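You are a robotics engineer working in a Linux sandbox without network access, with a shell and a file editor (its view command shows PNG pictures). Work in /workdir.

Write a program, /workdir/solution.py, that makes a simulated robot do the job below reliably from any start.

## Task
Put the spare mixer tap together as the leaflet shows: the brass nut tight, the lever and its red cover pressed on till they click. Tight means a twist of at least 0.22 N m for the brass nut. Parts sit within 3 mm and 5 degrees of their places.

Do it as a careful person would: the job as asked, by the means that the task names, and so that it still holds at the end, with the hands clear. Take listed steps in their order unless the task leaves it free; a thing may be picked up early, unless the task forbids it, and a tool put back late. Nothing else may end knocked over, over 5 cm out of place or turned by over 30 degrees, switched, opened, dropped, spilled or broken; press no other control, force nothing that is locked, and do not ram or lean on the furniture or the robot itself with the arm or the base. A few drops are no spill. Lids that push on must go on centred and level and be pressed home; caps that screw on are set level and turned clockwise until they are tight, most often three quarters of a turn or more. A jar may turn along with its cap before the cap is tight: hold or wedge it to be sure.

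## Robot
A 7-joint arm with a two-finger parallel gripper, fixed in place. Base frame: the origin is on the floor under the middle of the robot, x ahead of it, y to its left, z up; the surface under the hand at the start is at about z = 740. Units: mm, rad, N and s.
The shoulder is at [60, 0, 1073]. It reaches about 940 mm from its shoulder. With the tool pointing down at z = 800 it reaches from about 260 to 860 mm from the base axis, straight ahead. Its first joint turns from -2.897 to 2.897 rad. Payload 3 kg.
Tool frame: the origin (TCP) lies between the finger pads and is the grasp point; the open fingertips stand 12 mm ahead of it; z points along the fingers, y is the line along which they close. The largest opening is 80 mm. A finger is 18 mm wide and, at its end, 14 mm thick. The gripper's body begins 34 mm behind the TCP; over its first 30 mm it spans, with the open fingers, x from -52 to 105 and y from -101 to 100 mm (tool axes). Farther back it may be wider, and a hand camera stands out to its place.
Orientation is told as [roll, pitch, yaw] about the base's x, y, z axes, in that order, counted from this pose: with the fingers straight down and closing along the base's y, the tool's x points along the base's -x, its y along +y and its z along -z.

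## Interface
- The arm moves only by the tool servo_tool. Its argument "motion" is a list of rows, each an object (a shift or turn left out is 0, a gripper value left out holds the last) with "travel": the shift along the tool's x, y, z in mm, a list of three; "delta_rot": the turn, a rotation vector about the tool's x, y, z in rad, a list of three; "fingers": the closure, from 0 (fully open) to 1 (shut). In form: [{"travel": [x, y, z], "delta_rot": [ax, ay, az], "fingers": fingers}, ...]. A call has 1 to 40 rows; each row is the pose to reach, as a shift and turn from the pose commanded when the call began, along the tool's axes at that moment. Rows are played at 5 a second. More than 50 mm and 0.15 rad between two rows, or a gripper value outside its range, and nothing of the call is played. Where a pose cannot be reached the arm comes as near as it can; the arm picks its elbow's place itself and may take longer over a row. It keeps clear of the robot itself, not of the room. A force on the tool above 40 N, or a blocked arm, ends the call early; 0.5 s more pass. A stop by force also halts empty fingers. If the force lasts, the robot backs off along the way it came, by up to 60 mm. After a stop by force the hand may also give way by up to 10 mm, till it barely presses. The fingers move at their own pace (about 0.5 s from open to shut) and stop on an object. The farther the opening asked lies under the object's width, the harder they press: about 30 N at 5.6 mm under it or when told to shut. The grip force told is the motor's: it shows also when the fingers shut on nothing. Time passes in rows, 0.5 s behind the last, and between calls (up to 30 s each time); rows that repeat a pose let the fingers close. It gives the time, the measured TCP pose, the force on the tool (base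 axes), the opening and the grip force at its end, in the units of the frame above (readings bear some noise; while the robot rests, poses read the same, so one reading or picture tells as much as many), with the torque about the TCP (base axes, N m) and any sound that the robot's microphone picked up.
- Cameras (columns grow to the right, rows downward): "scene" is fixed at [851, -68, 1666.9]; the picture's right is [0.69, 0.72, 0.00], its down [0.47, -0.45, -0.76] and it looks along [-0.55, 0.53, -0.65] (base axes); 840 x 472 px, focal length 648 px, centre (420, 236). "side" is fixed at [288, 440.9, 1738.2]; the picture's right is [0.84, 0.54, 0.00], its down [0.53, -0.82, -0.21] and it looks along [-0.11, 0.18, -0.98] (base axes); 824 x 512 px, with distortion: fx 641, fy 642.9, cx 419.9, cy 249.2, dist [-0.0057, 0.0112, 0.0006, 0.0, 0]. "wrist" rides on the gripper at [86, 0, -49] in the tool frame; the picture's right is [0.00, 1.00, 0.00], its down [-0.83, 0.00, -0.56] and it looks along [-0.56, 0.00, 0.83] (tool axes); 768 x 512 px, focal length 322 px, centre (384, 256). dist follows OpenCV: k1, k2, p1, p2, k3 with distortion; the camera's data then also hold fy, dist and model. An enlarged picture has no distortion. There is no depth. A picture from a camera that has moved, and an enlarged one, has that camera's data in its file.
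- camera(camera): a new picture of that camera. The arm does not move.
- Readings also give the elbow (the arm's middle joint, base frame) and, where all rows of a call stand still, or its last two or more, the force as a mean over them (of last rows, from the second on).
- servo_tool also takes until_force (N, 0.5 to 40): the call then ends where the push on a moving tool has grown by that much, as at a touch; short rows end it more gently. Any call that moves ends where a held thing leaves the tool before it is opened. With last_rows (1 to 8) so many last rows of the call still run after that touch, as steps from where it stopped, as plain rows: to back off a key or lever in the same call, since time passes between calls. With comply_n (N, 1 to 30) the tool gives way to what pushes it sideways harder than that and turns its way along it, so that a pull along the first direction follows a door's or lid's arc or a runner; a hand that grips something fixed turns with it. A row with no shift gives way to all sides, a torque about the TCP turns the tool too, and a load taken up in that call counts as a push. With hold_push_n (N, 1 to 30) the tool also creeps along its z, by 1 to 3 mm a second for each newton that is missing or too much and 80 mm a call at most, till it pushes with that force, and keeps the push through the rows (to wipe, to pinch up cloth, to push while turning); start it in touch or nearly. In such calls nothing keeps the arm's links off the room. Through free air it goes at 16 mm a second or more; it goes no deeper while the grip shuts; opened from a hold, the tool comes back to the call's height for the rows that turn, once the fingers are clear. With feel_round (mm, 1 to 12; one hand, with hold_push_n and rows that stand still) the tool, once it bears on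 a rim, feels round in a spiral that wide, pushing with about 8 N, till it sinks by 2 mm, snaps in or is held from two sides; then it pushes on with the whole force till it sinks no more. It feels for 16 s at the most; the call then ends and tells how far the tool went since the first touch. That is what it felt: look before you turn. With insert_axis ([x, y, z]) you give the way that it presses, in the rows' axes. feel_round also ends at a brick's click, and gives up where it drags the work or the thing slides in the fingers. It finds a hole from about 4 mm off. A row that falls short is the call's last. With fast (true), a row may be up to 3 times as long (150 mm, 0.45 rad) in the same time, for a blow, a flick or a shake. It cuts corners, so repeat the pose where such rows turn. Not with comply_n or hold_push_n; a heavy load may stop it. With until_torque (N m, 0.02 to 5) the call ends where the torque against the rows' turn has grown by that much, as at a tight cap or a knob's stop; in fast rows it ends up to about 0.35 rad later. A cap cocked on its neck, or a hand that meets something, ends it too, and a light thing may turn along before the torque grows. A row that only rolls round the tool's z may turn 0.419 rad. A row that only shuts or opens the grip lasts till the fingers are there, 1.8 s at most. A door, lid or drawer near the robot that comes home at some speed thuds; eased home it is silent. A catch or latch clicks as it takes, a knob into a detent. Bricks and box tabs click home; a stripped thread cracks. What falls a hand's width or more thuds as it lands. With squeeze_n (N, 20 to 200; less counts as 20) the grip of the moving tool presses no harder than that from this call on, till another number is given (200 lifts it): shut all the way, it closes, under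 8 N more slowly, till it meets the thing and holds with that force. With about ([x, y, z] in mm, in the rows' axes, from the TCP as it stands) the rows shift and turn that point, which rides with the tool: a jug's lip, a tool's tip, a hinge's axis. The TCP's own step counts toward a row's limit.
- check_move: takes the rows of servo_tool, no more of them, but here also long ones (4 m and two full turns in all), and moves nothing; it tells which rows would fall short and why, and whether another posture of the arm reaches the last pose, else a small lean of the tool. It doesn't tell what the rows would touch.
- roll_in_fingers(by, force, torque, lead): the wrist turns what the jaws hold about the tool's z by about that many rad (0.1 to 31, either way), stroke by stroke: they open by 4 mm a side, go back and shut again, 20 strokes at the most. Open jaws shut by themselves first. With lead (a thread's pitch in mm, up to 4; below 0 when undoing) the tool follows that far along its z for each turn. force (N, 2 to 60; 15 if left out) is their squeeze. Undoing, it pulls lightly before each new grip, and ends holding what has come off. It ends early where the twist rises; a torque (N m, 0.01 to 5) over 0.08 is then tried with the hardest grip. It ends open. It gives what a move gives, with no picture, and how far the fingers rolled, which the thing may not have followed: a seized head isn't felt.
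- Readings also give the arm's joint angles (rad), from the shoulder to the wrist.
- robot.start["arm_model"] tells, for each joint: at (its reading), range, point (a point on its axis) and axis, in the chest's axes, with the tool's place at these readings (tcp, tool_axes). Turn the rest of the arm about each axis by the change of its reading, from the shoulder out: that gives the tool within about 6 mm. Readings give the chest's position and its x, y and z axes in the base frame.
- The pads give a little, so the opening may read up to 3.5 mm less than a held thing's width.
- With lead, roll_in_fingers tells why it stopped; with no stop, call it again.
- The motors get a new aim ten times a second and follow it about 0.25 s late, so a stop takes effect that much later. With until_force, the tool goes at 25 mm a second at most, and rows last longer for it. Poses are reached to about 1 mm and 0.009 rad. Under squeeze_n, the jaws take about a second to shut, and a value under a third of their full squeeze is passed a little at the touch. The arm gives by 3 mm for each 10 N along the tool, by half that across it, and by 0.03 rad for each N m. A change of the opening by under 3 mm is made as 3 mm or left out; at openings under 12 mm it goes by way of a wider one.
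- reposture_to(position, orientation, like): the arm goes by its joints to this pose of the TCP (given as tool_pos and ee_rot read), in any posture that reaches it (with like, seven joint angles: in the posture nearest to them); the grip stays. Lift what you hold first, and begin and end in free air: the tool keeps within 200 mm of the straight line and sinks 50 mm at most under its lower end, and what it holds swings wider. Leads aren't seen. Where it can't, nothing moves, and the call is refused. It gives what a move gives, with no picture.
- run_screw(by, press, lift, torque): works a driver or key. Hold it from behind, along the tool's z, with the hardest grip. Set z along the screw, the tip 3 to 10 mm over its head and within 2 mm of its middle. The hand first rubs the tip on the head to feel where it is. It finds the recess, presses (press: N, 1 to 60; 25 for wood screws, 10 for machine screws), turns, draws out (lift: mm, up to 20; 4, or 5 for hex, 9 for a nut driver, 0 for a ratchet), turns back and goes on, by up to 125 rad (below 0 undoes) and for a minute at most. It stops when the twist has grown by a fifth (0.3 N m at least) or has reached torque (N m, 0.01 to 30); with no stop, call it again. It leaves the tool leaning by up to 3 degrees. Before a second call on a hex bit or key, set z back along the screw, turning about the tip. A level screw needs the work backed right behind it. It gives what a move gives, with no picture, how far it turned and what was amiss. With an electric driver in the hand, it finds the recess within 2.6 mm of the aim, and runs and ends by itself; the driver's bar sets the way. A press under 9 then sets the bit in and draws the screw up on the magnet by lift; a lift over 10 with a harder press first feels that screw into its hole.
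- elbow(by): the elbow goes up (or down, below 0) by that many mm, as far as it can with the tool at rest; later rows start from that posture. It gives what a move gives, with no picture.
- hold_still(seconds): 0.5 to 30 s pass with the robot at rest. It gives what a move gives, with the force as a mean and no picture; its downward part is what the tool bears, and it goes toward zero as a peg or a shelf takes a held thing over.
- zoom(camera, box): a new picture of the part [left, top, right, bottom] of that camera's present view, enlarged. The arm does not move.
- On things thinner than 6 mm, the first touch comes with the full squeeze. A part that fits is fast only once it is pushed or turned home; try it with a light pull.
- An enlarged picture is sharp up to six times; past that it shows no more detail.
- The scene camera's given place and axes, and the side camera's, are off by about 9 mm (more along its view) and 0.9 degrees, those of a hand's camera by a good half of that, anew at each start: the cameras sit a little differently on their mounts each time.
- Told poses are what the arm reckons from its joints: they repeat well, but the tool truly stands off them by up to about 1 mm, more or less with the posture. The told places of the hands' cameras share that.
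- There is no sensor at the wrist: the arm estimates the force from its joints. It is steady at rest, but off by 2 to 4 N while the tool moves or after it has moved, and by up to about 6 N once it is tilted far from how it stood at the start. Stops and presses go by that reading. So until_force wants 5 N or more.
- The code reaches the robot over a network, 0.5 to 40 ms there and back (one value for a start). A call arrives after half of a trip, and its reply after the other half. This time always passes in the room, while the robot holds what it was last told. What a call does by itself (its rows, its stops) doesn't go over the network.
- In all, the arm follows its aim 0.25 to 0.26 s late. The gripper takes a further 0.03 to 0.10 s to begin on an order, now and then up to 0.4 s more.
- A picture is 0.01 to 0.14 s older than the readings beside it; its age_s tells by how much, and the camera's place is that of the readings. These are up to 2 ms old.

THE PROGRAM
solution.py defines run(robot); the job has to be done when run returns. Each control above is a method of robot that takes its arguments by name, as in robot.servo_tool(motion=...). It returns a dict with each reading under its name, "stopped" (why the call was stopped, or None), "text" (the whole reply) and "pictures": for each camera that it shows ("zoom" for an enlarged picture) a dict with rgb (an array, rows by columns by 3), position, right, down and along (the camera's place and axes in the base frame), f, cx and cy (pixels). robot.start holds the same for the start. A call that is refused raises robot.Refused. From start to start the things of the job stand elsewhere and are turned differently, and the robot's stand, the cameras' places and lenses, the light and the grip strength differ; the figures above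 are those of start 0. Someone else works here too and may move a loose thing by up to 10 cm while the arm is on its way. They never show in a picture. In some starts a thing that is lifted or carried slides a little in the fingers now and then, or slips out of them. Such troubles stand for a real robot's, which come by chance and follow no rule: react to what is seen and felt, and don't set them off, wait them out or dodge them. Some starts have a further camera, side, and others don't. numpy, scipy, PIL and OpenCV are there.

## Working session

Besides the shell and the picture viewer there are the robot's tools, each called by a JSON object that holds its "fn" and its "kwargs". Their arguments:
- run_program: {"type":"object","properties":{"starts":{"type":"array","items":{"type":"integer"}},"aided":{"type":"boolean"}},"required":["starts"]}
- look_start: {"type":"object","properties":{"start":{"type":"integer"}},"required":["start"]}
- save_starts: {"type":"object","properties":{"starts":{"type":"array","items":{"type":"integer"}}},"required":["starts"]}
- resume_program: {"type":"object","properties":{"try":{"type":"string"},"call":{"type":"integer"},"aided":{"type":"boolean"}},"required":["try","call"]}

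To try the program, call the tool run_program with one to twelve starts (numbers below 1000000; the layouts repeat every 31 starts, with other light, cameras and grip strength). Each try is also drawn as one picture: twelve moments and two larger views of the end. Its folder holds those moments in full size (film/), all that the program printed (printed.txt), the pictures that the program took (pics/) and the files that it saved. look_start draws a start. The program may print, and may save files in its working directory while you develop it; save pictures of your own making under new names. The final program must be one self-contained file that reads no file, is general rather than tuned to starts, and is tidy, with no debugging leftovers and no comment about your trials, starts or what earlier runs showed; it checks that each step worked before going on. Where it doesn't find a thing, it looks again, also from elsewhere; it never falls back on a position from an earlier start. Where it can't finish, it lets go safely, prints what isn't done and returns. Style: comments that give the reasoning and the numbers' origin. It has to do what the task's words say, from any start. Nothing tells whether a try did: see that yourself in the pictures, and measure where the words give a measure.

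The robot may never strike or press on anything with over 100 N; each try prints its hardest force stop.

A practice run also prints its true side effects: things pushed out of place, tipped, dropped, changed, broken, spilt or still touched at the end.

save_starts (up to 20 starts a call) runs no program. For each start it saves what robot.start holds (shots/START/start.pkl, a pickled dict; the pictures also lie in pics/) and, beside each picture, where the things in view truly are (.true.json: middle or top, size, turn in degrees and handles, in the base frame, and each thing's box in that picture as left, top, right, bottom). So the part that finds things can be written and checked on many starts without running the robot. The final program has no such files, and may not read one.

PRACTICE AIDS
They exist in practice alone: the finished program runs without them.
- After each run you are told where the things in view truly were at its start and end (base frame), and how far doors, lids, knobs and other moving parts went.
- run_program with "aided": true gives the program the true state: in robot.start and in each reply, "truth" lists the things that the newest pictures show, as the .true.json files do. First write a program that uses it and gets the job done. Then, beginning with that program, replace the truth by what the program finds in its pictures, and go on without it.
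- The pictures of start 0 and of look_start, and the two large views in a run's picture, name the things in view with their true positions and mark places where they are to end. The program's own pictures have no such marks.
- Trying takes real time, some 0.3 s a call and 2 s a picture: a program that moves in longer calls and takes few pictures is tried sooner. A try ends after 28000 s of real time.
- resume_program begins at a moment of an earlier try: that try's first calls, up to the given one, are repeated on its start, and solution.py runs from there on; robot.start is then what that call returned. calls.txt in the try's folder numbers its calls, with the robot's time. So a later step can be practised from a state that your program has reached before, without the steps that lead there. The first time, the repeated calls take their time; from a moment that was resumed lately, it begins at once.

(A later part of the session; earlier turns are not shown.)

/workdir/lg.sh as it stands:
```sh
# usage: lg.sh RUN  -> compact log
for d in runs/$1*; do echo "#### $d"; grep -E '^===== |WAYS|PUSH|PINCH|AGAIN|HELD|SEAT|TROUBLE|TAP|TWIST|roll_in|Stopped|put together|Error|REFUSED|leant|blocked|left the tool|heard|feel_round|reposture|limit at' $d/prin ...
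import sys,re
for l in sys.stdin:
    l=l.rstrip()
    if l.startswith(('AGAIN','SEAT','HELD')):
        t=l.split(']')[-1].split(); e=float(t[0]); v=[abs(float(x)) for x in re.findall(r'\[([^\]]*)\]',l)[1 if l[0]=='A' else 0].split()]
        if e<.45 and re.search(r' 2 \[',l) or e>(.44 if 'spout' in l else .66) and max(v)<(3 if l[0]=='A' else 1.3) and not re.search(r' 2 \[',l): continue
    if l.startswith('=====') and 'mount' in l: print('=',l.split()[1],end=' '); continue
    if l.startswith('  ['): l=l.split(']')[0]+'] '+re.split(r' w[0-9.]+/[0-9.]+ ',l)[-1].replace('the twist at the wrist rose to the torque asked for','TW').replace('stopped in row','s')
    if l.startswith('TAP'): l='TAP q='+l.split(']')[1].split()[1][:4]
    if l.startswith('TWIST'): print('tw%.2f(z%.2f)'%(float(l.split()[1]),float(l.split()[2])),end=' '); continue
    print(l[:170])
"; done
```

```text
truly, at the start (base frame, mm): base seal middle [38.0, 625.0, 762.0], turned 19.0 degrees; plinth ring middle [166.0, 794.0, 747.0], turned 112.0 degrees; slip ring middle [10.0, 710.0, 762.0], turned 19.0 degrees; swivel spout middle [-131.0, 570.0, 760.0], turned 125.0 degrees; slip ring middle [-19.0, 795.0, 762.0], turned 19.0 degrees; tap cartridge middle [336.0, 553.0, 774.0], turned 68.0 degrees; dome cover middle [435.0, 620.0, 758.0], turned 8.0 degrees; brass nut middle [152.0, 561.0, 748.0], turned -114.0 degrees; spare tap lever middle [427.0, 729.0, 758.0], turned -125.0 degrees; screw cover middle [321.0, 739.0, 746.0], turned 76.0 degrees
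truly, at the end (base frame, mm): base seal middle [180.0, 668.0, 754.0], turned 0.0 degrees; plinth ring middle [180.0, 668.0, 764.0], turned 110.0 degrees; slip ring middle [180.0, 668.0, 774.0], turned 0.0 degrees; swivel spout middle [106.0, 668.0, 819.0], turned 0.0 degrees; slip ring middle [180.0, 668.0, 835.0], turned 6.0 degrees; tap cartridge middle [180.0, 668.0, 859.0], turned 85.0 degrees; dome cover middle [180.0, 668.0, 856.0], turned 28.0 degrees; brass nut middle [180.0, 668.0, 855.0], turned -130.0 degrees; spare tap lever middle [142.0, 667.0, 895.0], turned 1.0 degrees; screw cover middle [180.0, 668.0, 908.0], turned 80.0 degrees; tap parts board middle [-33.0, 696.0, 766.0], turned 19.0 degrees; tap leaflet middle [273.0, 979.0, 873.0], turned -2.0 degrees
=========================================================================================================================================================================================================================================================================================================================================================================================================================================================================================================================================================================================================================================================================================================================================================================================================================================================================================================================================================================================================================================================================================================================================================================================================================================================================================================================================================================================================================================================================================================================================================================================================================================================================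==========================================================================================================================================================================================================================================================================================================================================================================================================================================================================================================================================================================================================================================================================================================================================================================================================================================================================================================================

start 251: the program ran to its end; ended at 549 s after 278 calls; force stops 0; side effects: none; picture: runs/040_start251/film.png
truly, at the start (base frame, mm): base seal middle [478.0, 79.0, 762.0], turned -102.0 degrees; plinth ring middle [659.0, -356.0, 747.0], turned 169.0 degrees; slip ring middle [566.0, 60.0, 762.0], turned -102.0 degrees; swivel spout middle [568.0, 152.0, 797.0], turned 168.0 degrees; slip ring middle [654.0, 42.0, 762.0], turned -102.0 degrees; tap cartridge middle [413.0, -131.0, 774.0], turned -37.0 degrees; dome cover middle [508.0, -83.0, 758.0], turned 38.0 degrees; brass nut middle [591.0, -271.0, 748.0], turned -61.0 degrees; spare tap lever middle [441.0, -343.0, 758.0], turned -101.0 degrees; screw cover middle [535.0, -207.0, 746.0], turned -78.0 degrees; tap parts board middle [575.0, 105.0, 766.0], turned -102.0 degrees; rail knob middle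 [578.0, 245.0, 752.0], turned -90.0 degrees; rail knob middle [578.0, 305.0, 752.0], turned -90.0 degrees
truly, at the end (base frame, mm): base seal middle [618.0, -129.0, 754.0], turned 156.0 degrees; plinth ring middle [618.0, -130.0, 764.0], turned -174.0 degrees; slip ring middle [618.0, -130.0, 835.0], turned -122.0 degrees; swivel spout middle [618.0, -56.0, 819.0], turned -90.0 degrees; slip ring middle [618.0, -130.0, 774.0], turned 125.0 degrees; tap cartridge middle [618.0, -130.0, 859.0], turned -28.0 degrees; dome cover middle [618.0, -130.0, 856.0], turned 33.0 degrees; brass nut middle [618.0, -130.0, 855.0], turned -50.0 degrees; spare tap lever middle [617.0, -93.0, 895.0], turned -89.0 degrees; screw cover middle [618.0, -130.0, 908.0], turned -91.0 degrees; tap leaflet middle [908.0, -137.0, 873.0], turned -85.0 degrees; tap parts board middle [575.0, 105.0, 766.0], turned -102.0 degrees
=====================================================================================================================================================================================================================================================================================================================================================================================================================================================================================================================================================================================================================================================================================================================================================================================================================================================================================================================================================================================================================================================================================================================================================================================================================================================================================================================================================================================================================================================================================================================================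==============================================================================================================================================================================================================================================================================================================================================================================================================================================================================================================================================================================================================================================================================================================================================================================================================================================================================================================================================================================================================================================================

start 252: the program ran to its end; ended at 573 s after 283 calls; force stops 0; side effects: none; picture: runs/040_start252/film.png
truly, at the start (base frame, mm): base seal middle [544.0, 182.0, 762.0], turned -78.0 degrees; plinth ring middle [834.0, -87.0, 747.0], turned -158.0 degrees; slip ring middle [632.0, 201.0, 762.0], turned -78.0 degrees; swivel spout middle [467.0, 160.0, 771.0], turned 98.0 degrees; slip ring middle [720.0, 220.0, 762.0], turned -78.0 degrees; tap cartridge middle [782.0, -188.0, 774.0], turned 177.0 degrees; dome cover middle [556.0, -71.0, 758.0], turned 58.0 degrees; brass nut middle [783.0, 21.0, 748.0], turned 63.0 degrees; spare tap lever middle [686.0, -209.0, 758.0], turned 60.0 degrees; screw cover middle [483.0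, -172.0, 746.0], turned -74.0 degrees; tap parts board middle [622.0, 245.0, 766.0], turned -78.0 degrees
truly, at the end (base frame, mm): base seal middle [668.0, 20.0, 755.0], turned -94.0 degrees; plinth ring middle [668.0, 20.0, 764.0], turned -164.0 degrees; slip ring middle [668.0, 20.0, 774.0], turned -99.0 degrees; swivel spout middle [668.0, 94.0, 819.0], turned -90.0 degrees; slip ring middle [668.0, 21.0, 835.0], turned -89.0 degrees; tap cartridge middle [668.0, 20.0, 859.0], turned -166.0 degrees; dome cover middle [668.0, 21.0, 856.0], turned 68.0 degrees; brass nut middle [668.0, 20.0, 855.0], turned -90.0 degrees; spare tap lever middle [668.0, 58.0, 895.0], turned -90.0 degrees; screw cover middle [668.0, 20.0, 908.0], turned -49.0 degrees; tap parts board middle [622.0, 245.0, 766.0], turned -78.0 degrees; tap leaflet middle [987.0, 20.0, 873.0], turned -90.0 degrees
==========================================================================================================================================================================================================================================================================================================================================================================================================================================================================================================================================================================================================================================================================================================================================================================================================================================================================================================================================================================================================================================================================================================================================================================================================================================================================================================================================================================================================================================================================================================================================================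=========================================================================================================================================================================================================================================================================================================================================================================================================================================================================================================================================================================================================================================================================================================================================================================================================================================================================================================================================================================================================================================

start 253: the program ran to its end; ended at 673 s after 327 calls; force stops 0; side effects: none; picture: runs/040_start253/film.png
truly, at the start (base frame, mm): base seal middle [38.0, 566.0, 762.0], turned 6.0 degrees; plinth ring middle [431.0, 748.0, 747.0], turned 177.0 degrees; slip ring middle [29.0, 655.0, 762.0], turned 6.0 degrees; swivel spout middle [232.0, 473.0, 771.0], turned 171.0 degrees; slip ring middle [19.0, 745.0, 762.0], turned 6.0 degrees; tap cartridge middle [518.0, 614.0, 774.0], turned -94.0 degrees; dome cover middle [449.0, 587.0, 758.0], turned -81.0 degrees; brass nut middle [288.0, 784.0, 748.0], turned 81.0 degrees; spare tap lever middle [262.0, 704.0, 758.0], turned 11.0 degrees; screw cover middle [372.0, 705.0, 746.0], turned 15.0 degrees
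truly, at the end (base frame, mm): base seal middle [230.0, 619.0, 754.0], turned 0.0 degrees; plinth ring middle [230.0, 618.0, 764.0], turned -176.0 degrees; slip ring middle [231.0, 618.0, 774.0], turned -10.0 degrees; swivel spout middle [156.0, 618.0, 819.0], turned 0.0 degrees; slip ring middle [230.0, 618.0, 835.0], turned -3.0 degrees; tap cartridge middle [230.0, 618.0, 859.0], turned -76.0 degrees; dome cover middle [230.0, 618.0, 856.0], turned -66.0 degrees; brass nut middle [230.0, 618.0, 855.0], turned 64.0 degrees; spare tap lever middle [193.0, 617.0, 895.0], turned 1.0 degrees; screw cover middle [230.0, 618.0, 908.0], turned 22.0 degrees; tap leaflet middle [230.0, 937.0, 873.0], turned 0.0 degrees; tap parts board middle [-16.0, 651.0, 766.0], turned 6.0 degrees
=======================================================================================================================================================================================================================================================================================================================================================================================================================================================================================================================================================================================================================================================================================================================================================================================================================================================================================================================================================================================================================================================================================================================================================================================================================================================================================================================================================================================================================================================================================================================================================================================================================================================================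============================================================================================================================================================================================================================================================================================================================================================================================================================================================================================================================================================================================================================================================================================================================================================================================================================================================================================================================

start 254: the program ran to its end; ended at 964 s after 449 calls; force stops 0; side effects: none; picture: runs/040_start254/film.png
truly, at the start (base frame, mm): base seal middle [83.0, 575.0, 762.0], turned -4.0 degrees; plinth ring middle [306.0, 482.0, 747.0], turned -133.0 degrees; slip ring middle [89.0, 665.0, 762.0], turned -4.0 degrees; swivel spout middle [296.0, 476.0, 771.0], turned 172.0 degrees; slip ring middle [96.0, 754.0, 762.0], turned -4.0 degrees; tap cartridge middle [416.0, 721.0, 774.0], turned 47.0 degrees; dome cover middle [329.0, 371.0, 758.0], turned 129.0 degrees; brass nut middle [213.0, 727.0, 748.0], turned -105.0 degrees; spare tap lever middle [435.0, 588.0, 758.0], turned 7.0 degrees; screw cover middle [526.0, 713.0, 746.0], turned 141.0 degrees; rail knob middle [-145.0, 578.0, 752.0], turned 0.0 degrees; rail knob middle [-205.0, 578.0, 752.0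], turned 0.0 degrees; cutlery pot middle [-175.0, 673.0, 787.0], turned 0.0 degrees; tap parts board middle [45.0, 668.0, 766.0], turned -4.0 degrees
truly, at the end (base frame, mm): base seal middle [231.0, 617.0, 754.0], turned -15.0 degrees; plinth ring middle [230.0, 618.0, 764.0], turned 108.0 degrees; slip ring middle [231.0, 618.0, 774.0], turned -21.0 degrees; swivel spout middle [156.0, 619.0, 819.0], turned -1.0 degrees; slip ring middle [230.0, 618.0, 835.0], turned -20.0 degrees; tap cartridge middle [230.0, 618.0, 859.0], turned 61.0 degrees; dome cover middle [230.0, 618.0, 856.0], turned -18.0 degrees; brass nut middle [230.0, 618.0, 855.0], turned 66.0 degrees; spare tap lever middle [192.0, 617.0, 895.0], turned 1.0 degrees; screw cover middle [230.0, 618.0, 908.0], turned 137.0 degrees; tap parts board middle [45.0, 668.0, 766.0], turned -4.0 degrees; tap leaflet middle [270.0, 936.0, 873.0], turned 0.0 degrees
=============================================================================================================================================================================================================================================================================================================================================================================================================================================================================================================================================================================================================================================================================================================================================================================================================================================================================================================================================================================================================================================================================================================================================================================================================================================================================================================================================================================================================================================================================================================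======================================================================================================================================================================================================================================================================================================================================================================================================================================================================================================================================================================================================================================================================================================================================================================================================================================================================================================================================================================================================================================================================================
```

```bash
cd /workdir; sh lg.sh 040_start58 | cut -c1-200; sh lg.sh 040_start59 | cut -c1-200; for s in 249 250 253 254; do sh lg.sh 040_start$s | cut -c1-160; done
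```

```text
#### runs/040_start58
TAP q=0.79
= 0   [28] s 16: the held thing left the tool; the commanded pose is now the measured one
TROUBLE the base seal slipped in the fingers
SEAT base seal 2 [ 0.52 -0.62 97.19] [20.36 12.51 -0.08] 0.87 0.9055873155593872
SEAT base seal 2 [ 0.53 -0.62 97.11] [20.28 12.58 -0.76] 0.87 0.9007904529571533
SEAT base seal 2 [ 0.63  0.   85.12] [-1.47 -2.22 -0.04] 0.49 0.5063278675079346
SEAT base seal 2 [ 0.9  -0.02 84.85] [-2.11 -3.04 -0.07] 0.5 0.5082426071166992
SEAT base seal 2 [ 0.94  0.01 84.21] [-3.76 -2.4  -0.13] 0.47 0.5150952339172363
SEAT base seal 2 [ 0.27  0.39 95.67] [26.82 -2.03 41.38] 0.72 0.8332424163818359
SEAT base seal 2 [ 0.49 -0.61 97.2 ] [24.45  3.42 46.58] 0.87 0.9078989028930664
SEAT base seal 2 [ 0.36 -0.67 97.25] [25.15  3.46 52.81] 0.82 0.8900060653686523
SEAT base seal 2 [ 0.32  0.54 94.77] [-21.6  -33.43  45.93] 0.48 0.4948699474334717
SEAT base seal 2 [ 0.27 -0.25 96.74] [ 32.13 -27.59  36.16] 0.57 0.7284889817237854
WAYS base seal [(0, 0.14, 0.73, [204.0, 145.0, 760.0]), (0, 0.14, 0.53, [205.0, 142.0, 761.0]), (0, 0.14, 0.61, [202.0, 143.0, 758.0]), (0, 0.14, 2.63, [205.0, 141.0, 760
= 0 ===== 1 plinth ring [428.92 154.6  740.11] [ 0.39  0.   14.06] 74.5
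= 1 TROUBLE the fingers met something on their way to the plinth ring
WAYS plinth ring [(1, 0.77, 0.0, [429.0, 155.0, 746.0]), (1, 0.77, 0.0, [429.0, 155.0, 746.0]), (1, 0.43, 3.14, [429.0, 155.0, 747.0]), (1, 0.43, 3.14, [429.0, 155.0, 747
===== 1 spout [311.05 311.7  746.66] [-0.73 -0.1  41.24] 71
= 1 = 2 ===== 3 lever [683.19   0.46 740.  ] [-87.31   2.86  37.08] 33.8
  [187] s 14: the held thing left the tool; the commanded pose is now the measured one
TROUBLE the lever slipped in the fingers
WAYS lever [(1, 0.72, 0.0, [803.0, 124.0, 758.0]), (1, 0.72, 0.0, [803.0, 124.0, 758.0]), (1, 0.42, 3.01, [811.0, 124.0, 757.0]), (1, 0.42, 3.03, [811.0, 124.0, 756.0])]
= 3 = 4 = 5   [254] heard: thud | s 13: the held thing left the tool; the commanded pose is now the measured one
TROUBLE the cartridge slipped in the fingers
SEAT cartridge 2 [ 0.   -0.43 -1.8 ] [ 0.5 -0.2 -0. ] 0.49 0.0
SEAT cartridge 2 [ 1.74  0.99 -2.63] [ 1.41 -4.86  0.07] 0.52 0.0
SEAT cartridge 2 [ 1.89  0.9  -2.82] [ 1.23 -5.02  0.04] 0.53 0.0
SEAT cartridge 2 [ 1.97  1.86 21.25] [-20.54 -30.86  46.03] 0.49 0.03662217780947685
WAYS cartridge [(1, 0.8, 1.57, [648.0, 414.0, 757.0]), (1, 0.8, 1.57, [648.0, 414.0, 757.0]), (1, 0.79, 1.57, [648.0, 414.0, 757.0]), (0, 0.26, 1.57, [648.0, 414.0, 757.0
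Stopped: the hand finds no way to take the cartridge. Not done: cartridge, brass nut, dome cover, lever, red cover.
#### runs/040_start59
TAP q=0.77
= 0 HELD base seal [-1.57 -0.21 -1.62] [ 1.94 -2.19 -0.01] 0.89
SEAT base seal 1 [0.12 0.28 0.56] [-0.08 -0.14 -0.  ] 0.53 0.9124898314476013
= 1 = 2   [72] s 1: the force on the tool passed its limit at 40 N (the readings are from after the stop); the commanded pose is now the measured one
HELD slip ring [ 0.53  0.07 -2.28] [-0.15  0.49  0.  ] 0.77
SEAT slip ring 1 [0.05 0.21 0.55] [-0.23 -0.05 -0.  ] 0.63 0.2898198068141937
===== 3 slip ring [235.24 425.31 741.1 ] [-0. -0. 12.] 72.2
===== 3 red cover [371.97 465.05 740.1 ] [-0. -0. 13.] 33.8
===== 3 dome cover [577.17 377.01 740.  ] [ 0.52  0.52 21.24] 73.4
AGAIN dome cover [499.97 715.41 740.49] [ 2.04 -1.23  0.49] [ 0. -0. -0.] 0.63 0.914047360420227
===== 3 cartridge [429.69 365.68 740.  ] [ 0.39  0.   48.06] 39.1
  [139] s 6: the held thing left the tool; the commanded pose is now the measured one
TROUBLE the cartridge slipped in the fingers
WAYS cartridge [(1, 0.8, 1.57, [593.0, 541.0, 758.0]), (1, 0.8, 1.57, [593.0, 541.0, 758.0]), (1, 0.79, 1.57, [593.0, 541.0, 759.0]), (0, 0.22, 1.66, [593.0, 539.0, 756.0
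===== 3 cartridge [429.09 375.68 747.44] [ 0.    3.25 17.76] 50.8
= 3 = 4   [193] s 2: the force on the tool passed its limit at 40 N (the readings are from after the stop); the commanded pose is now the measured one
= 5 AGAIN cartridge [431.68 384.12 740.74] [2.52 7.94 0.74] [-0.  0. -0.] 0.8 0.8939025402069092
TROUBLE the cartridge lies 8 mm from where it was
= 5   [218] heard: thud | s 18: the held thing left the tool; the commanded pose is now the measured one
TROUBLE the cartridge slipped in the fingers
WAYS cartridge [(1, 0.78, 1.56, [342.0, 505.0, 759.0]), (1, 0.78, 1.56, [343.0, 505.0, 759.0]), (1, 0.78, 1.56, [343.0, 505.0, 759.0]), (0, 0.23, 1.49, [336.0, 506.0, 760
===== 5 cartridge [289.41 381.38 742.31] [ 0.    3.25 48.76] 39.1
= 5 = 6   [296] fingers rolled: 17.977 | strokes: 7
  [302] fingers rolled: 3.246 | strokes: 6 | stopped: TW
tw0.58(z-0.02) = 7 AGAIN dome cover [578.23 377.83 740.37] [0.72 0.06 0.37] [-0.  0. -0.] 0.63 0.9689111113548279
= 8 AGAIN lever [500.34 485.7  740.41] [ 0.68 -0.6   0.41] [ 0. -0. -0.] 0.62 0.8286008238792419
  [367] s 6: the held thing left the tool; the commanded pose is now the measured one
TROUBLE the lever slipped in the fingers
WAYS lever [(1, 0.77, 2.77, [609.0, 433.0, 758.0]), (1, 0.76, 2.77, [609.0, 433.0, 758.0]), (1, 0.4, 2.89, [611.0, 434.0, 756.0]), (0, 0.29, 0.31, [607.0, 437.0, 767.0])]
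===== 8 lever [444.98 328.31 781.23] [-0.   -0.39  1.94] 59
WAYS lever [(1, 0.46, 1.55, [435.0, 369.0, 756.0]), (1, 0.46, 1.55, [435.0, 369.0, 756.0]), (0, 0.29, 2.76, [436.0, 368.0, 766.0]), (0, 0.29, 1.56, [450.0, 367.0, 758.0])
===== 8 lever [528.48 370.52 751.33] [0.84 3.14 5.76] 59
AGAIN lever [454.37 330.83 762.57] [ 1.66 -0.37  0.26] [ 0.01 -0.   -0.01] 0.61 0.797175943851471
WAYS lever [(1, 0.65, 0.01, [484.0, 374.0, 758.0]), (1, 0.65, 0.01, [484.0, 374.0, 758.0]), (0, 0.36, 2.77, [488.0, 375.0, 767.0]), (0, 0.2, 3.03, [480.0, 375.0, 755.0])]
= 8   [456] s 5: the held thing left the tool; the commanded pose is now the measured one
TROUBLE the lever slipped in the fingers
WAYS lever [(1, 0.77, 2.77, [460.0, 317.0, 757.0]), (1, 0.43, 3.0, [459.0, 318.0, 756.0]), (1, 0.41, 3.01, [459.0, 318.0, 756.0]), (0, 0.32, 1.67, [459.0, 316.0, 758.0])]
===== 8 lever [499.08 406.61 780.16] [-0.1   0.37  2.94] 59
WAYS lever [(1, 0.57, 1.55, [481.0, 371.0, 759.0]), (1, 0.57, 1.55, [481.0, 371.0, 759.0]), (0, 0.32, 1.6, [494.0, 368.0, 763.0]), (0, 0.29, 1.63, [472.0, 369.0, 758.0])]
===== 8 lever [525.38 435.09 752.15] [ 0.84 -3.14  5.76] 59
AGAIN lever [506.23 405.17 762.52] [ 1.08  0.5  -0.45] [ 0.02 -0.   -0.  ] 0.66 0.7737966775894165
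WAYS lever [(1, 0.67, 0.0, [494.0, 404.0, 758.0]), (1, 0.67, 0.0, [494.0, 404.0, 758.0]), (0, 0.25, 3.05, [488.0, 404.0, 754.0]), (0, 0.24, 3.06, [488.0, 404.0, 754.0])]
= 8   [556] heard: snap | s 18: FORCE
SEAT lever 2 [0.04 0.05 0.2 ] [ 0.21 -0.13  0.81] 0.69 0.8880740404129028
= 9   [579] heard: snap | s 13: FORCE
The tap is put together.
#### runs/040_start249
TAP q=0.82
= 0 = 1 = 2 ===== 3 spout [ 12.5  422.62 767.46] [-65.67  -5.    43.09] 35.6
TROUBLE the spout lies 8 mm from where it was
===== 3 spout [ 12.02 422.19 773.59] [-63.58  -4.96  42.89] 35.6
===== 3 spout [-155.58  421.64  748.63] [ 0.54 -2.03 59.91] 71
AGAIN spout [ 14.2  415.78 768.46] [ 1.77 -6.13 -2.34] [-0.02  0.01 -0.05] 0.59 0.946311891078949
===== 3 red cover [306.06 458.1  740.07] [ 0.1   0.37 14.1 ] 33.8
  [122] heard: thud | s 16: the held thing left the tool; the commanded pose is now the measured one
TROUBLE the red cover slipped in the fingers
WAYS red cover [(1, 0.85, 0.0, [301.0, 559.0, 747.0]), (1, 0.85, 0.0, [301.0, 559.0, 747.0]), (1, 0.75, 3.14, [300.0, 559.0, 745.0]), (1, 0.74, 3.14, [300.0, 55
= 3 AGAIN spout [-156.22  420.12  748.2 ] [-0.38  0.91 -4.55] [ 0.   -0.03 -0.  ] 0.72 0.9328941106796265
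= 4   [171] heard: thud | s 12: the held thing left the tool; the commanded pose is now the measured one
TROUBLE the slip ring slipped in the fingers
SEAT slip ring 2 [-0.7   0.61  0.57] [-0.33 -0.28  0.  ] 0.5 0.09305917471647263
SEAT slip ring 2 [-1.63  0.44  3.  ] [-0.49  5.9   0.08] 0.48 0.09759613871574402
SEAT slip ring 2 [-0.08  0.79  1.19] [  6.53 -12.09  -0.51] 0.53 0.0996260717511177
SEAT slip ring 2 [-0.68  0.27 12.92] [22.97 24.28 -0.08] 0.45 0.09905482828617096
WAYS slip ring [(1, 0.91, 0.0, [100.0, 698.0, 745.0]), (1, 0.91, 0.0, [100.0, 698.0, 745.0]), (1, 0.91, 0.0, [100.0, 698.0, 745.0]), (1, 0.9, 0.0, [100.0, 698.0
===== 4 brass nut [192.82 440.41 740.1 ] [ 0. -0. 13.] 65.7
===== 4 slip ring [350.54 431.26 740.07] [23.6  -0.38 14.1 ] 25
= 4 AGAIN slip ring [364.51 433.38 740.48] [13.59  1.46  0.48] [-0. -0. -0.] 0.92 0.6407009959220886
TROUBLE the slip ring lies 14 mm from where it was
= 4 = 5 = 6   [285] fingers rolled: 17.977 | strokes: 7
  [289] fingers rolled: 2.845 | strokes: 4 | stopped: TW
tw0.58(z-0.03) = 7 = 8   [358] heard: snap | s 14: FORCE
SEAT lever 2 [0.   0.03 0.22] [-0.05  0.16  0.93] 0.74 0.8479011058807373
= 9   [382] heard: snap | s 13: FORCE
The tap is put together.
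#### runs/040_start250
TAP q=0.83
= 0 ===== 1 plinth ring [230.08 427.4  740.11] [ 0.24  0.31 14.06] 74.5
= 1 = 2 ===== 3 spout [-21.9  437.16 767.45] [-65.41  -4.96  43.68] 35.6
===== 3 spout [-94.69 411.88 746.66] [-0.18 -1.4  60.49] 71
===== 3 slip ring [230.06 427.41 742.11] [ 0.19  0.34 12.06] 72.2
===== 3 red cover [472.87 462.54 740.1 ] [-0. -0. 13.] 33.8
= 3 = 4 = 5 = 6   [224] heard: thud | s 8: the held thing left the tool; the commanded pose is now the measured one
TROUBLE the brass nut slipped in the fingers
WAYS brass nut [(1, 0.93, 0.01, [154.0, 562.0, 748.0]), (1, 0.93, 0.01, [154.0, 562.0, 748.0]), (1, 0.44, 3.14, [154.0, 562.0, 747.0]), (1, 0.44, 3.14, [154.0, 
= 6   [259] fingers rolled: 17.802 | strokes: 7
  [265] fingers rolled: 1.466 | strokes: 3 | stopped: TW
tw0.42(z0.00) = 7 = 8   [340] heard: snap | s 16: FORCE
SEAT lever 2 [-0.18 -0.05  0.08] [ 0.02 -0.13  0.69] 0.75 0.847089409828186
= 9   [367] heard: snap | s 13: FORCE
The tap is put together.
#### runs/040_start253
TAP q=0.80
= 0 SEAT base seal 1 [ 0.04 -0.41 -0.57] [ 0.26 -0.16 -0.  ] 0.26 0.08297572284936905
SEAT base seal 2 [ 0.16  0.92 71.13] [11.35  3.69 -0.2 ] 0.84 0.897980272769928
SEAT base seal 2 [ 0.16  0.94 70.92] [11.16  3.75  0.04] 0.84 0.9014075994491577
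SEAT base seal 2 [ 0.16  0.96 70.74] [10.99  3.77  0.14] 0.84 0.8965342044830322
SEAT base seal 2 [ 0.17  0.97 70.56] [10.8   3.81  0.17] 0.84 0.895840048789978
SEAT base seal 2 [-0.14  0.54 93.53] [22.25 29.51 -1.95] 0.45 0.20373082160949707
===== 1 plinth ring [477.16 431.25 740.  ] [ 0.59  0.45 15.24] 74.5
= 1 = 2 HELD slip ring [-0.21 -0.04 -1.49] [-0.19  0.09  0.  ] 0.83
===== 3 brass nut [477.16 431.25 740.11] [ 0.05  0.38 14.06] 65.7
= 3 = 4 = 5 = 6   [205] fingers rolled: 17.977 | strokes: 7
  [209] fingers rolled: 2.845 | strokes: 4 | stopped: TW
tw0.36(z0.13) = 7 = 8 AGAIN lever [301.4  719.4  739.98] [ 2.99  8.48 -0.02] [-0.    0.    0.01] 0.18 0.0019240585388615727
TROUBLE the lever isn't where it was
WAYS lever [(1, 0.73, 0.0, [292.0, 745.0, 758.0]), (1, 0.73, 0.0, [292.0, 745.0, 758.0]), (0, 0.29, 3.09, [293.0, 753.0, 754.0]), (0, 0.28, 3.1, [293.0, 753.0, 
= 8   [300] heard: snap | s 16: FORCE
SEAT lever 2 [-0.05 -0.03  0.13] [-0.14 -0.18  0.15] 0.72 0.8727008104324341
= 9   [324] heard: snap | s 13: FORCE
The tap is put together.
#### runs/040_start254
TAP q=0.76
= 0 SEAT base seal 1 [-0.66 -0.02 -0.62] [ 0.22 -0.2   0.  ] 0.26 0.03943336382508278
SEAT base seal 2 [-0.24 -0.14 84.89] [-0.29 -0.04 -0.  ] 0.46 0.5533392429351807
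SEAT base seal 2 [-0.38  0.65 70.6 ] [10.49  5.66 -0.27] 0.86 0.9066202640533447
SEAT base seal 2 [-0.38  0.66 70.42] [10.38  5.69 -0.03] 0.86 0.9050370454788208
SEAT base seal 2 [-0.38  0.68 70.23] [10.21  5.75  0.11] 0.87 0.9019191265106201
SEAT base seal 2 [-0.38  0.7  70.05] [10.06  5.8   0.19] 0.86 0.8981855511665344
SEAT base seal 2 [ 0.21 -0.04 92.99] [  3.88 -32.91  -1.55] 0.46 0.23348034918308258
===== 1 spout [ 95.17 431.23 746.66] [-0.64  0.37 45.24] 71
= 1 HELD plinth ring [ 1.17 -0.1   4.95] [-0.16 -0.66 -0.02] 0.6
= 2 ===== 3 cartridge [491.68 445.02 740.  ] [ 0.39  0.   48.06] 39.1
===== 3 red cover [588.   361.68 740.  ] [ 0.7   0.54 15.87] 33.8
= 3   [150] s 6: the held thing left the tool; the commanded pose is now the measured one
TROUBLE the spout slipped in the fingers
WAYS spout [(1, 0.39, 1.57, [158.0, 459.0, 758.0]), (1, 0.38, 1.57, [158.0, 458.0, 758.0]), (1, 0.38, 1.57, [158.0, 459.0, 758.0]), (0, 0.25, 0.29, [154.0, 446.
===== 3 spout [121.02 381.24 750.67] [ 0.35  2.67 59.33] 71
= 3 = 4 = 5 = 6   [259] fingers rolled: 17.977 | strokes: 7
  [265] fingers rolled: 2.269 | strokes: 3 | stopped: TW
tw0.53(z0.16) = 7   [309] s 4: the held thing left the tool; the commanded pose is now the measured one
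TROUBLE the dome cover slipped in the fingers
WAYS dome cover [(1, 0.75, 3.14, [231.0, 398.0, 758.0]), (1, 0.75, 3.14, [231.0, 398.0, 757.0]), (1, 0.46, 0.01, [230.0, 398.0, 761.0]), (1, 0.44, 0.1, [229.0, 
===== 7 dome cover [264.57 425.98 776.65] [ 0.2  -0.26  6.57] 73.4
  [340] s 7: the held thing left the tool; the commanded pose is now the measured one
TROUBLE the dome cover slipped in the fingers
WAYS dome cover [(1, 0.59, 1.55, [262.0, 390.0, 769.0]), (1, 0.59, 1.55, [262.0, 390.0, 768.0]), (1, 0.59, 1.55, [262.0, 390.0, 768.0]), (1, 0.55, 1.56, [262.0,
===== 7 dome cover [291.09 400.27 748.07] [ 0.42  3.22 25.76] 73.4
AGAIN dome cover [279.92 396.73 768.19] [ 1.48 -0.89 -0.01] [ 0.   -0.02 -0.  ] 0.65 0.9785284399986267
= 7 AGAIN dome cover [284.99 397.7  739.95] [-6.09 -2.3  -0.05] [-0.  0. -0.] 0.74 0.9450075030326843
= 8   [423] heard: snap | s 14: FORCE
SEAT lever 2 [-0.23  0.18  0.44] [-0.22 -0.28  0.63] 0.68 0.8696544766426086
= 9   [446] heard: snap | s 12: FORCE
The tap is put together.
```

View /workdir/runs/040_start58/film.png

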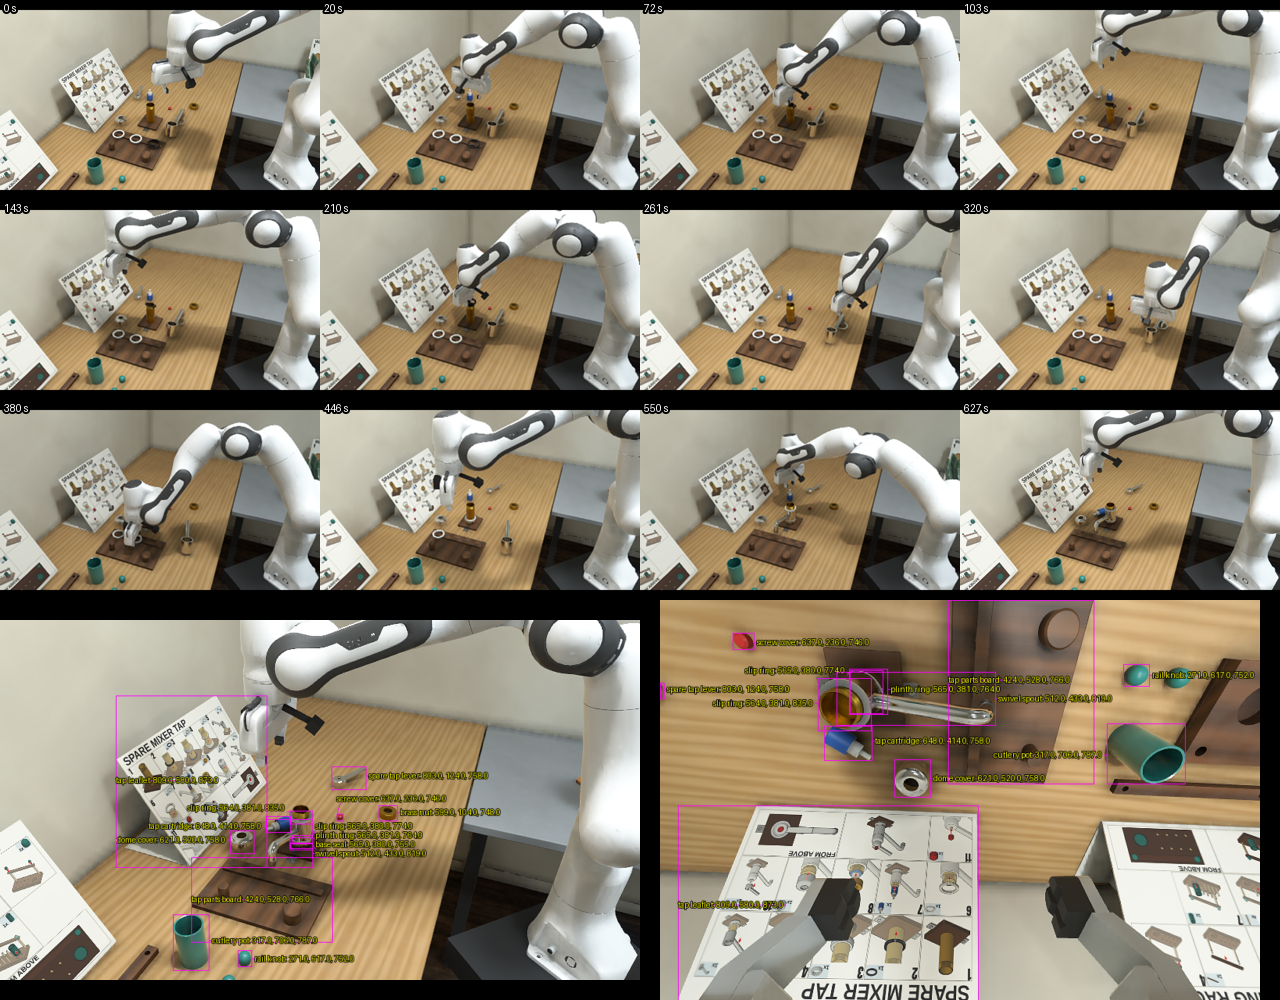

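```bash
cd /workdir; grep -B14 -A10 '^  \[72\]' runs/040_start59/printed.txt | cut -c1-200; echo; grep -B14 -A10 '^  \[193\]' runs/040_start59/printed.txt | cut -c1-200;  echo; grep -B12 -A3 'fingers met' runs/040_start58/printed.txt | cut -c1-200
```

```text
  [65] t125.8 16  [119.4 599.5 833.2] [-0.002 -0.003 2.494] F[-0.2 -0.7 1.0] T[0.06 -0.05 0.01] w71.0/0.1 
      miss [0.3  0.29 0.4 ] [3.41 1.18 1.3 ]
  [66] pic
AGAIN slip ring [119.41 599.75 761.29] [0.3  0.54 1.29] [ 0.  0. -0.] 0.91 0.6738482713699341
  [67] t127.2 3  [119.5 599.5 817.9] [-0.002 -0.003 2.492] F[0.7 -0.4 2.0] T[-0.19 0.12 -0.07] w71.0/0.0 
      miss [ 0.09 -0.25  0.1 ] [ 3.41  1.18 -0.7 ]
  [68] t130.1 12 until_force=6.0 [119.2 600.0 775.6] [0.005 0.003 2.492] F[1.1 -1.3 1.3] T[0.14 0.1 -0.01] w71.0/0.0 
      miss [-0.21  0.25 -0.2 ] [-5.8   0.63 -0.7 ]
  [69] t131.0 2 until_force=6.0 [119.9 599.2 773.0] [0.003 0.002 2.492] F[0.9 -2.5 2.5] T[0.37 0.06 0.0] w71.0/0.0 
      miss [ 0.49 -0.55  0.2 ] [-3.6   0.22 -0.7 ]
  [70] t131.9 2 until_force=6.0 [118.9 599.9 773.1] [-0.005 0.002 2.492] F[0.9 -1.2 0.8] T[0.17 0.13 -0.02] w71.0/1.0 
      miss [-0.51  0.15  0.3 ] [ 2.77 -4.62 -0.69]
  [71] t132.8 2 until_force=6.0 [119.6 600.0 772.9] [0.0 -0.007 2.493] F[0.2 -1.5 2.8] T[0.15 -0.03 -0.12] w71.0/0.1 
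      miss [0.19 0.25 0.1 ] [4.23 5.58 0.3 ]
  [72] t133.6 3 squeeze_n=60 [120.0 600.0 773.0] [0.0 -0.005 2.492] F[1.1 -1.2 0.9] T[0.15 0.07 -0.03] w55.0/43.1 stopped in row 1: the force on the tool passed its limit at 40 N (the readings are fro
  [73] t134.5 2  [119.5 600.3 774.4] [-0.002 -0.007 2.492] F[0.6 -0.6 -0.2] T[0.0 0.05 0.05] w56.0/2.6 
      miss [-0.5  0.3 -0.1] [ 2.8   0.38 -0.01]
  [74] t135.8 3 squeeze_n=60 [119.5 600.3 774.4] [-0.002 -0.007 2.492] F[0.7 -0.6 -0.2] T[0.01 0.05 0.05] w55.0/39.4 
  [75] t137.8 7 until_force=20 [119.1 600.1 790.5] [-0.002 -0.007 2.492] F[-0.2 -0.6 -1.9] T[-0.14 -0.16 -0.09] w55.0/39.2 
      miss [-0.4 -0.2  0.1] [0. 0. 0.]
  [76] t142.3 20  [279.9 618.9 882.5] [-0.003 0.005 1.237] F[-1.6 -1.2 -0.3] T[-0.11 -0.15 -0.05] w55.0/39.6 
      miss [ 0.51  0.42 -0.08] [-5.71 -1.18  7.09]
  [77] pic
HELD slip ring [ 0.53  0.07 -2.28] [-0.15  0.49  0.  ] 0.77
  [78] t143.4 2  [279.5 619.2 872.8] [-0.002 -0.014 1.229] F[0.8 -1.6 0.7] T[-0.06 0.05 0.05] w55.0/39.4 

  [186] t375.5 3  [279.7 618.0 826.4] [-0.005 0.0 -3.134] F[0.2 -1.2 0.2] T[-0.12 -0.19 -0.14] w70.8/0.0 
  [187] t377.6 8  [280.1 616.9 884.4] [-0.005 0.0 -3.134] F[-0.2 -0.7 -2.2] T[0.11 0.08 0.03] w70.8/0.0 
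      miss [ 0.4 -0.8 -2. ] [0. 0. 0.]
  [188] pic
SEAT spout 1 [ 0.08 -0.38  0.44] [-0.1  -0.89 -0.16] 0.58 0.8124274015426636
===== 4 slip ring mount [ 0.   0.  12.8] 72.2
  [189] t382.8 21  [234.4 425.4 813.2] [-0.002 0.002 1.178] F[-0.2 -1.5 1.1] T[0.05 -0.03 -0.13] w70.8/0.1 
      miss [-0.31  0.15  0.4 ] [-2.61 -1.09 -5.7 ]
  [190] pic
AGAIN slip ring [235.19 425.66 740.87] [0.48 0.41 0.87] [ 0. -0. -0.] 0.9 0.5706653594970703
  [191] t384.3 3  [234.9 426.5 798.4] [-0.002 0.002 1.189] F[0.8 -2.0 0.8] T[0.07 0.03 -0.19] w70.8/0.1 
      miss [-0.29  0.84  0.6 ] [-2.6 -1.1  5.3]
  [192] t387.2 12 until_force=6.0 [235.1 425.7 756.2] [0.007 0.0 1.18] F[-0.2 -2.3 1.9] T[0.09 -0.16 -0.08] w70.8/0.0 
      miss [-0.09  0.04  0.4 ] [ 2.65  6.48 -3.7 ]
  [193] t388.2 2 until_force=6.0 [234.9 425.6 753.1] [0.0 0.004 1.182] F[-0.5 -1.9 -0.2] T[0.09 -0.16 0.01] w70.8/0.0 stopped in row 2: the force on the tool passed its limit at 40 N (the readings are
      miss [-0.29 -0.06  0.3 ] [-3.7   1.51 -1.7 ]
  [194] t389.1 2  [235.1 425.4 754.1] [-0.002 0.004 1.182] F[-0.7 -1.9 -0.5] T[0.13 -0.19 0.0] w70.8/0.0 
      miss [ 0.2 -0.2 -0.5] [-0.76 -1.85  0.01]
  [195] t390.4 3 squeeze_n=60 [235.1 425.4 754.0] [-0.002 0.004 1.182] F[-0.7 -1.8 -0.5] T[0.13 -0.2 0.01] w55.0/42.7 
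  [196] t392.3 7 until_force=20 [235.0 425.4 770.2] [-0.002 0.004 1.182] F[-0.5 -1.8 -1.6] T[0.11 -0.12 -0.21] w55.0/43.4 
      miss [-0.1  0.   0.2] [0. 0. 0.]
  [197] t396.0 16  [279.6 618.4 882.7] [0.002 -0.002 1.229] F[0.4 -2.8 -0.2] T[0.16 -0.01 -0.07] w55.0/42.8 
      miss [ 0.21 -0.08  0.12] [ 2.55  1.21 -0.92]
  [198] pic
HELD slip ring [ 0.42  0.12 -1.02] [-0.09  0.03 -0.01] 0.77

      miss [ 0.25 -0.27 -0.  ] [ 1.83  0.82 -1.97]
  [102] pic
AGAIN plinth ring [429.96 154.83 739.87] [ 1.21  0.16 -0.13] [ 0. -0.  0.] 0.81 0.7020692825317383
  [103] t255.5 3  [429.9 155.1 799.2] [0.002 0.0 0.421] F[0.4 1.4 1.4] T[-0.12 0.01 0.06] w75.0/0.1 
      miss [-0.06  0.27 -0.3 ] [1.83 0.82 0.03]
  [104] t256.6 12 until_force=6.0 [430.4 154.9 795.6] [0.003 0.0 0.419] F[0.8 0.4 3.8] T[0.13 0.13 -0.02] w75.0/0.0 stopped in row 3: FORCE
      miss [ 0.44  0.07 38.1 ] [ 2.74  1.22 -1.97]
  [105] t257.8 11 until_force=6.0 [430.7 154.8 795.7] [0.005 0.0 0.419] F[-1.4 0.0 1.2] T[0.07 -0.15 0.01] w75.0/0.3 stopped in row 3: FORCE
      miss [ 0.74 -0.03 38.2 ] [ 4.57  2.04 -1.97]
  [106] t258.9 3  [430.6 154.7 795.7] [0.003 0.0 0.419] F[-1.6 0.0 0.8] T[0.09 -0.15 0.01] w75.0/0.1 
  [107] t261.0 8  [430.1 154.7 855.2] [0.002 0.0 0.419] F[-1.3 0.7 -1.8] T[-0.15 -0.12 0.11] w75.0/0.0 
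      miss [-0.57  0.16 -0.5 ] [-0.91 -0.41 -0.  ]
TROUBLE the fingers met something on their way to the plinth ring
  [108] t265.0 17  [658.8 95.6 1079.8] [-0.003 0.003 0.164] F[-0.5 2.2 0.2] T[-0.18 0.04 0.11] w79.8/0.1 
      miss [ 0.24  0.95 -0.2 ] [-3.44  2.48  7.17]
  [109] pic
```

```bash
cd /workdir; ls runs/040_start58/film runs/040_start58/pics | head -80; python - <<'E'
import cv2,numpy as np
a=cv2.imread('runs/039_start58/film/03_119s.png'); b=cv2.imread('runs/039_start58/film/06_298s.png'); c=cv2.imread('runs/040_start58/film/06_261s.png')
print(a.shape)
cv2.imwrite('/tmp/o.png',np.vstack([np.hstack([a,b]),np.hstack([c,cv2.resize(cv2.imread('runs/040_start58/pics/102_zoom.png'),a.shape[1::-1])])]))
E
```

```text
runs/040_start58/film:
00_0s.png
01_20s.png
02_72s.png
03_103s.png
04_143s.png
05_210s.png
06_261s.png
07_320s.png
08_380s.png
09_446s.png
10_550s.png
11_627s.png

runs/040_start58/pics:
000_scene.json
000_scene.png
000_side.json
000_side.png
000_wrist.json
000_wrist.png
002_zoom.json
002_zoom.png
005_zoom.json
005_zoom.png
007_zoom.json
007_zoom.png
009_zoom.json
009_zoom.png
012_zoom.json
012_zoom.png
014_zoom.json
014_zoom.png
017_zoom.json
017_zoom.png
019_zoom.json
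019_zoom.png
022_zoom.json
022_zoom.png
024_zoom.json
024_zoom.png
027_zoom.json
027_zoom.png
040_zoom.json
040_zoom.png
042_zoom.json
042_zoom.png
045_zoom.json
045_zoom.png
047_zoom.json
047_zoom.png
049_zoom.json
049_zoom.png
052_zoom.json
052_zoom.png
054_zoom.json
054_zoom.png
056_zoom.json
056_zoom.png
059_zoom.json
059_zoom.png
061_zoom.json
061_zoom.png
063_zoom.json
063_zoom.png
067_zoom.json
067_zoom.png
070_zoom.json
070_zoom.png
073_zoom.json
073_zoom.png
075_zoom.json
075_zoom.png
079_zoom.json
079_zoom.png
082_zoom.json
082_zoom.png
085_zoom.json
085_zoom.png
093_zoom.json
(400, 640, 3)[ WARN:0@0.037] global loadsave.cpp:275 findDecoder imread_('runs/040_start58/pics/102_zoom.png'): can't open/read file: check file path/integrity
Traceback (most recent call last):
  File "<stdin>", line 4, in <module>
cv2.error: OpenCV(4.12.0) /io/opencv/modules/imgproc/src/resize.cpp:4208: error: (-215:Assertion failed) !ssize.empty() in function 'resize'
```

```bash
cd /workdir; ls runs/040_start58/pics | grep png | sed -n 28,40p; python - <<'E'
import cv2,numpy as np,glob
a=cv2.imread('runs/039_start58/film/03_119s.png'); b=cv2.imread('runs/039_start58/film/06_298s.png'); c=cv2.imread('runs/040_start58/film/06_261s.png')
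f=[x for x in sorted(glob.glob('runs/040_start58/pics/10*_zoom.png'))][0]
cv2.imwrite('/tmp/o.png',np.vstack([np.hstack([a,b]),np.hstack([c,cv2.resize(cv2.imread(f),a.shape[1::-1])])]))
E
```

```text
073_zoom.png
075_zoom.png
079_zoom.png
082_zoom.png
085_zoom.png
093_zoom.png
104_zoom.png
106_zoom.png
121_zoom.png
129_zoom.png
132_zoom.png
134_zoom.png
136_zoom.png
```

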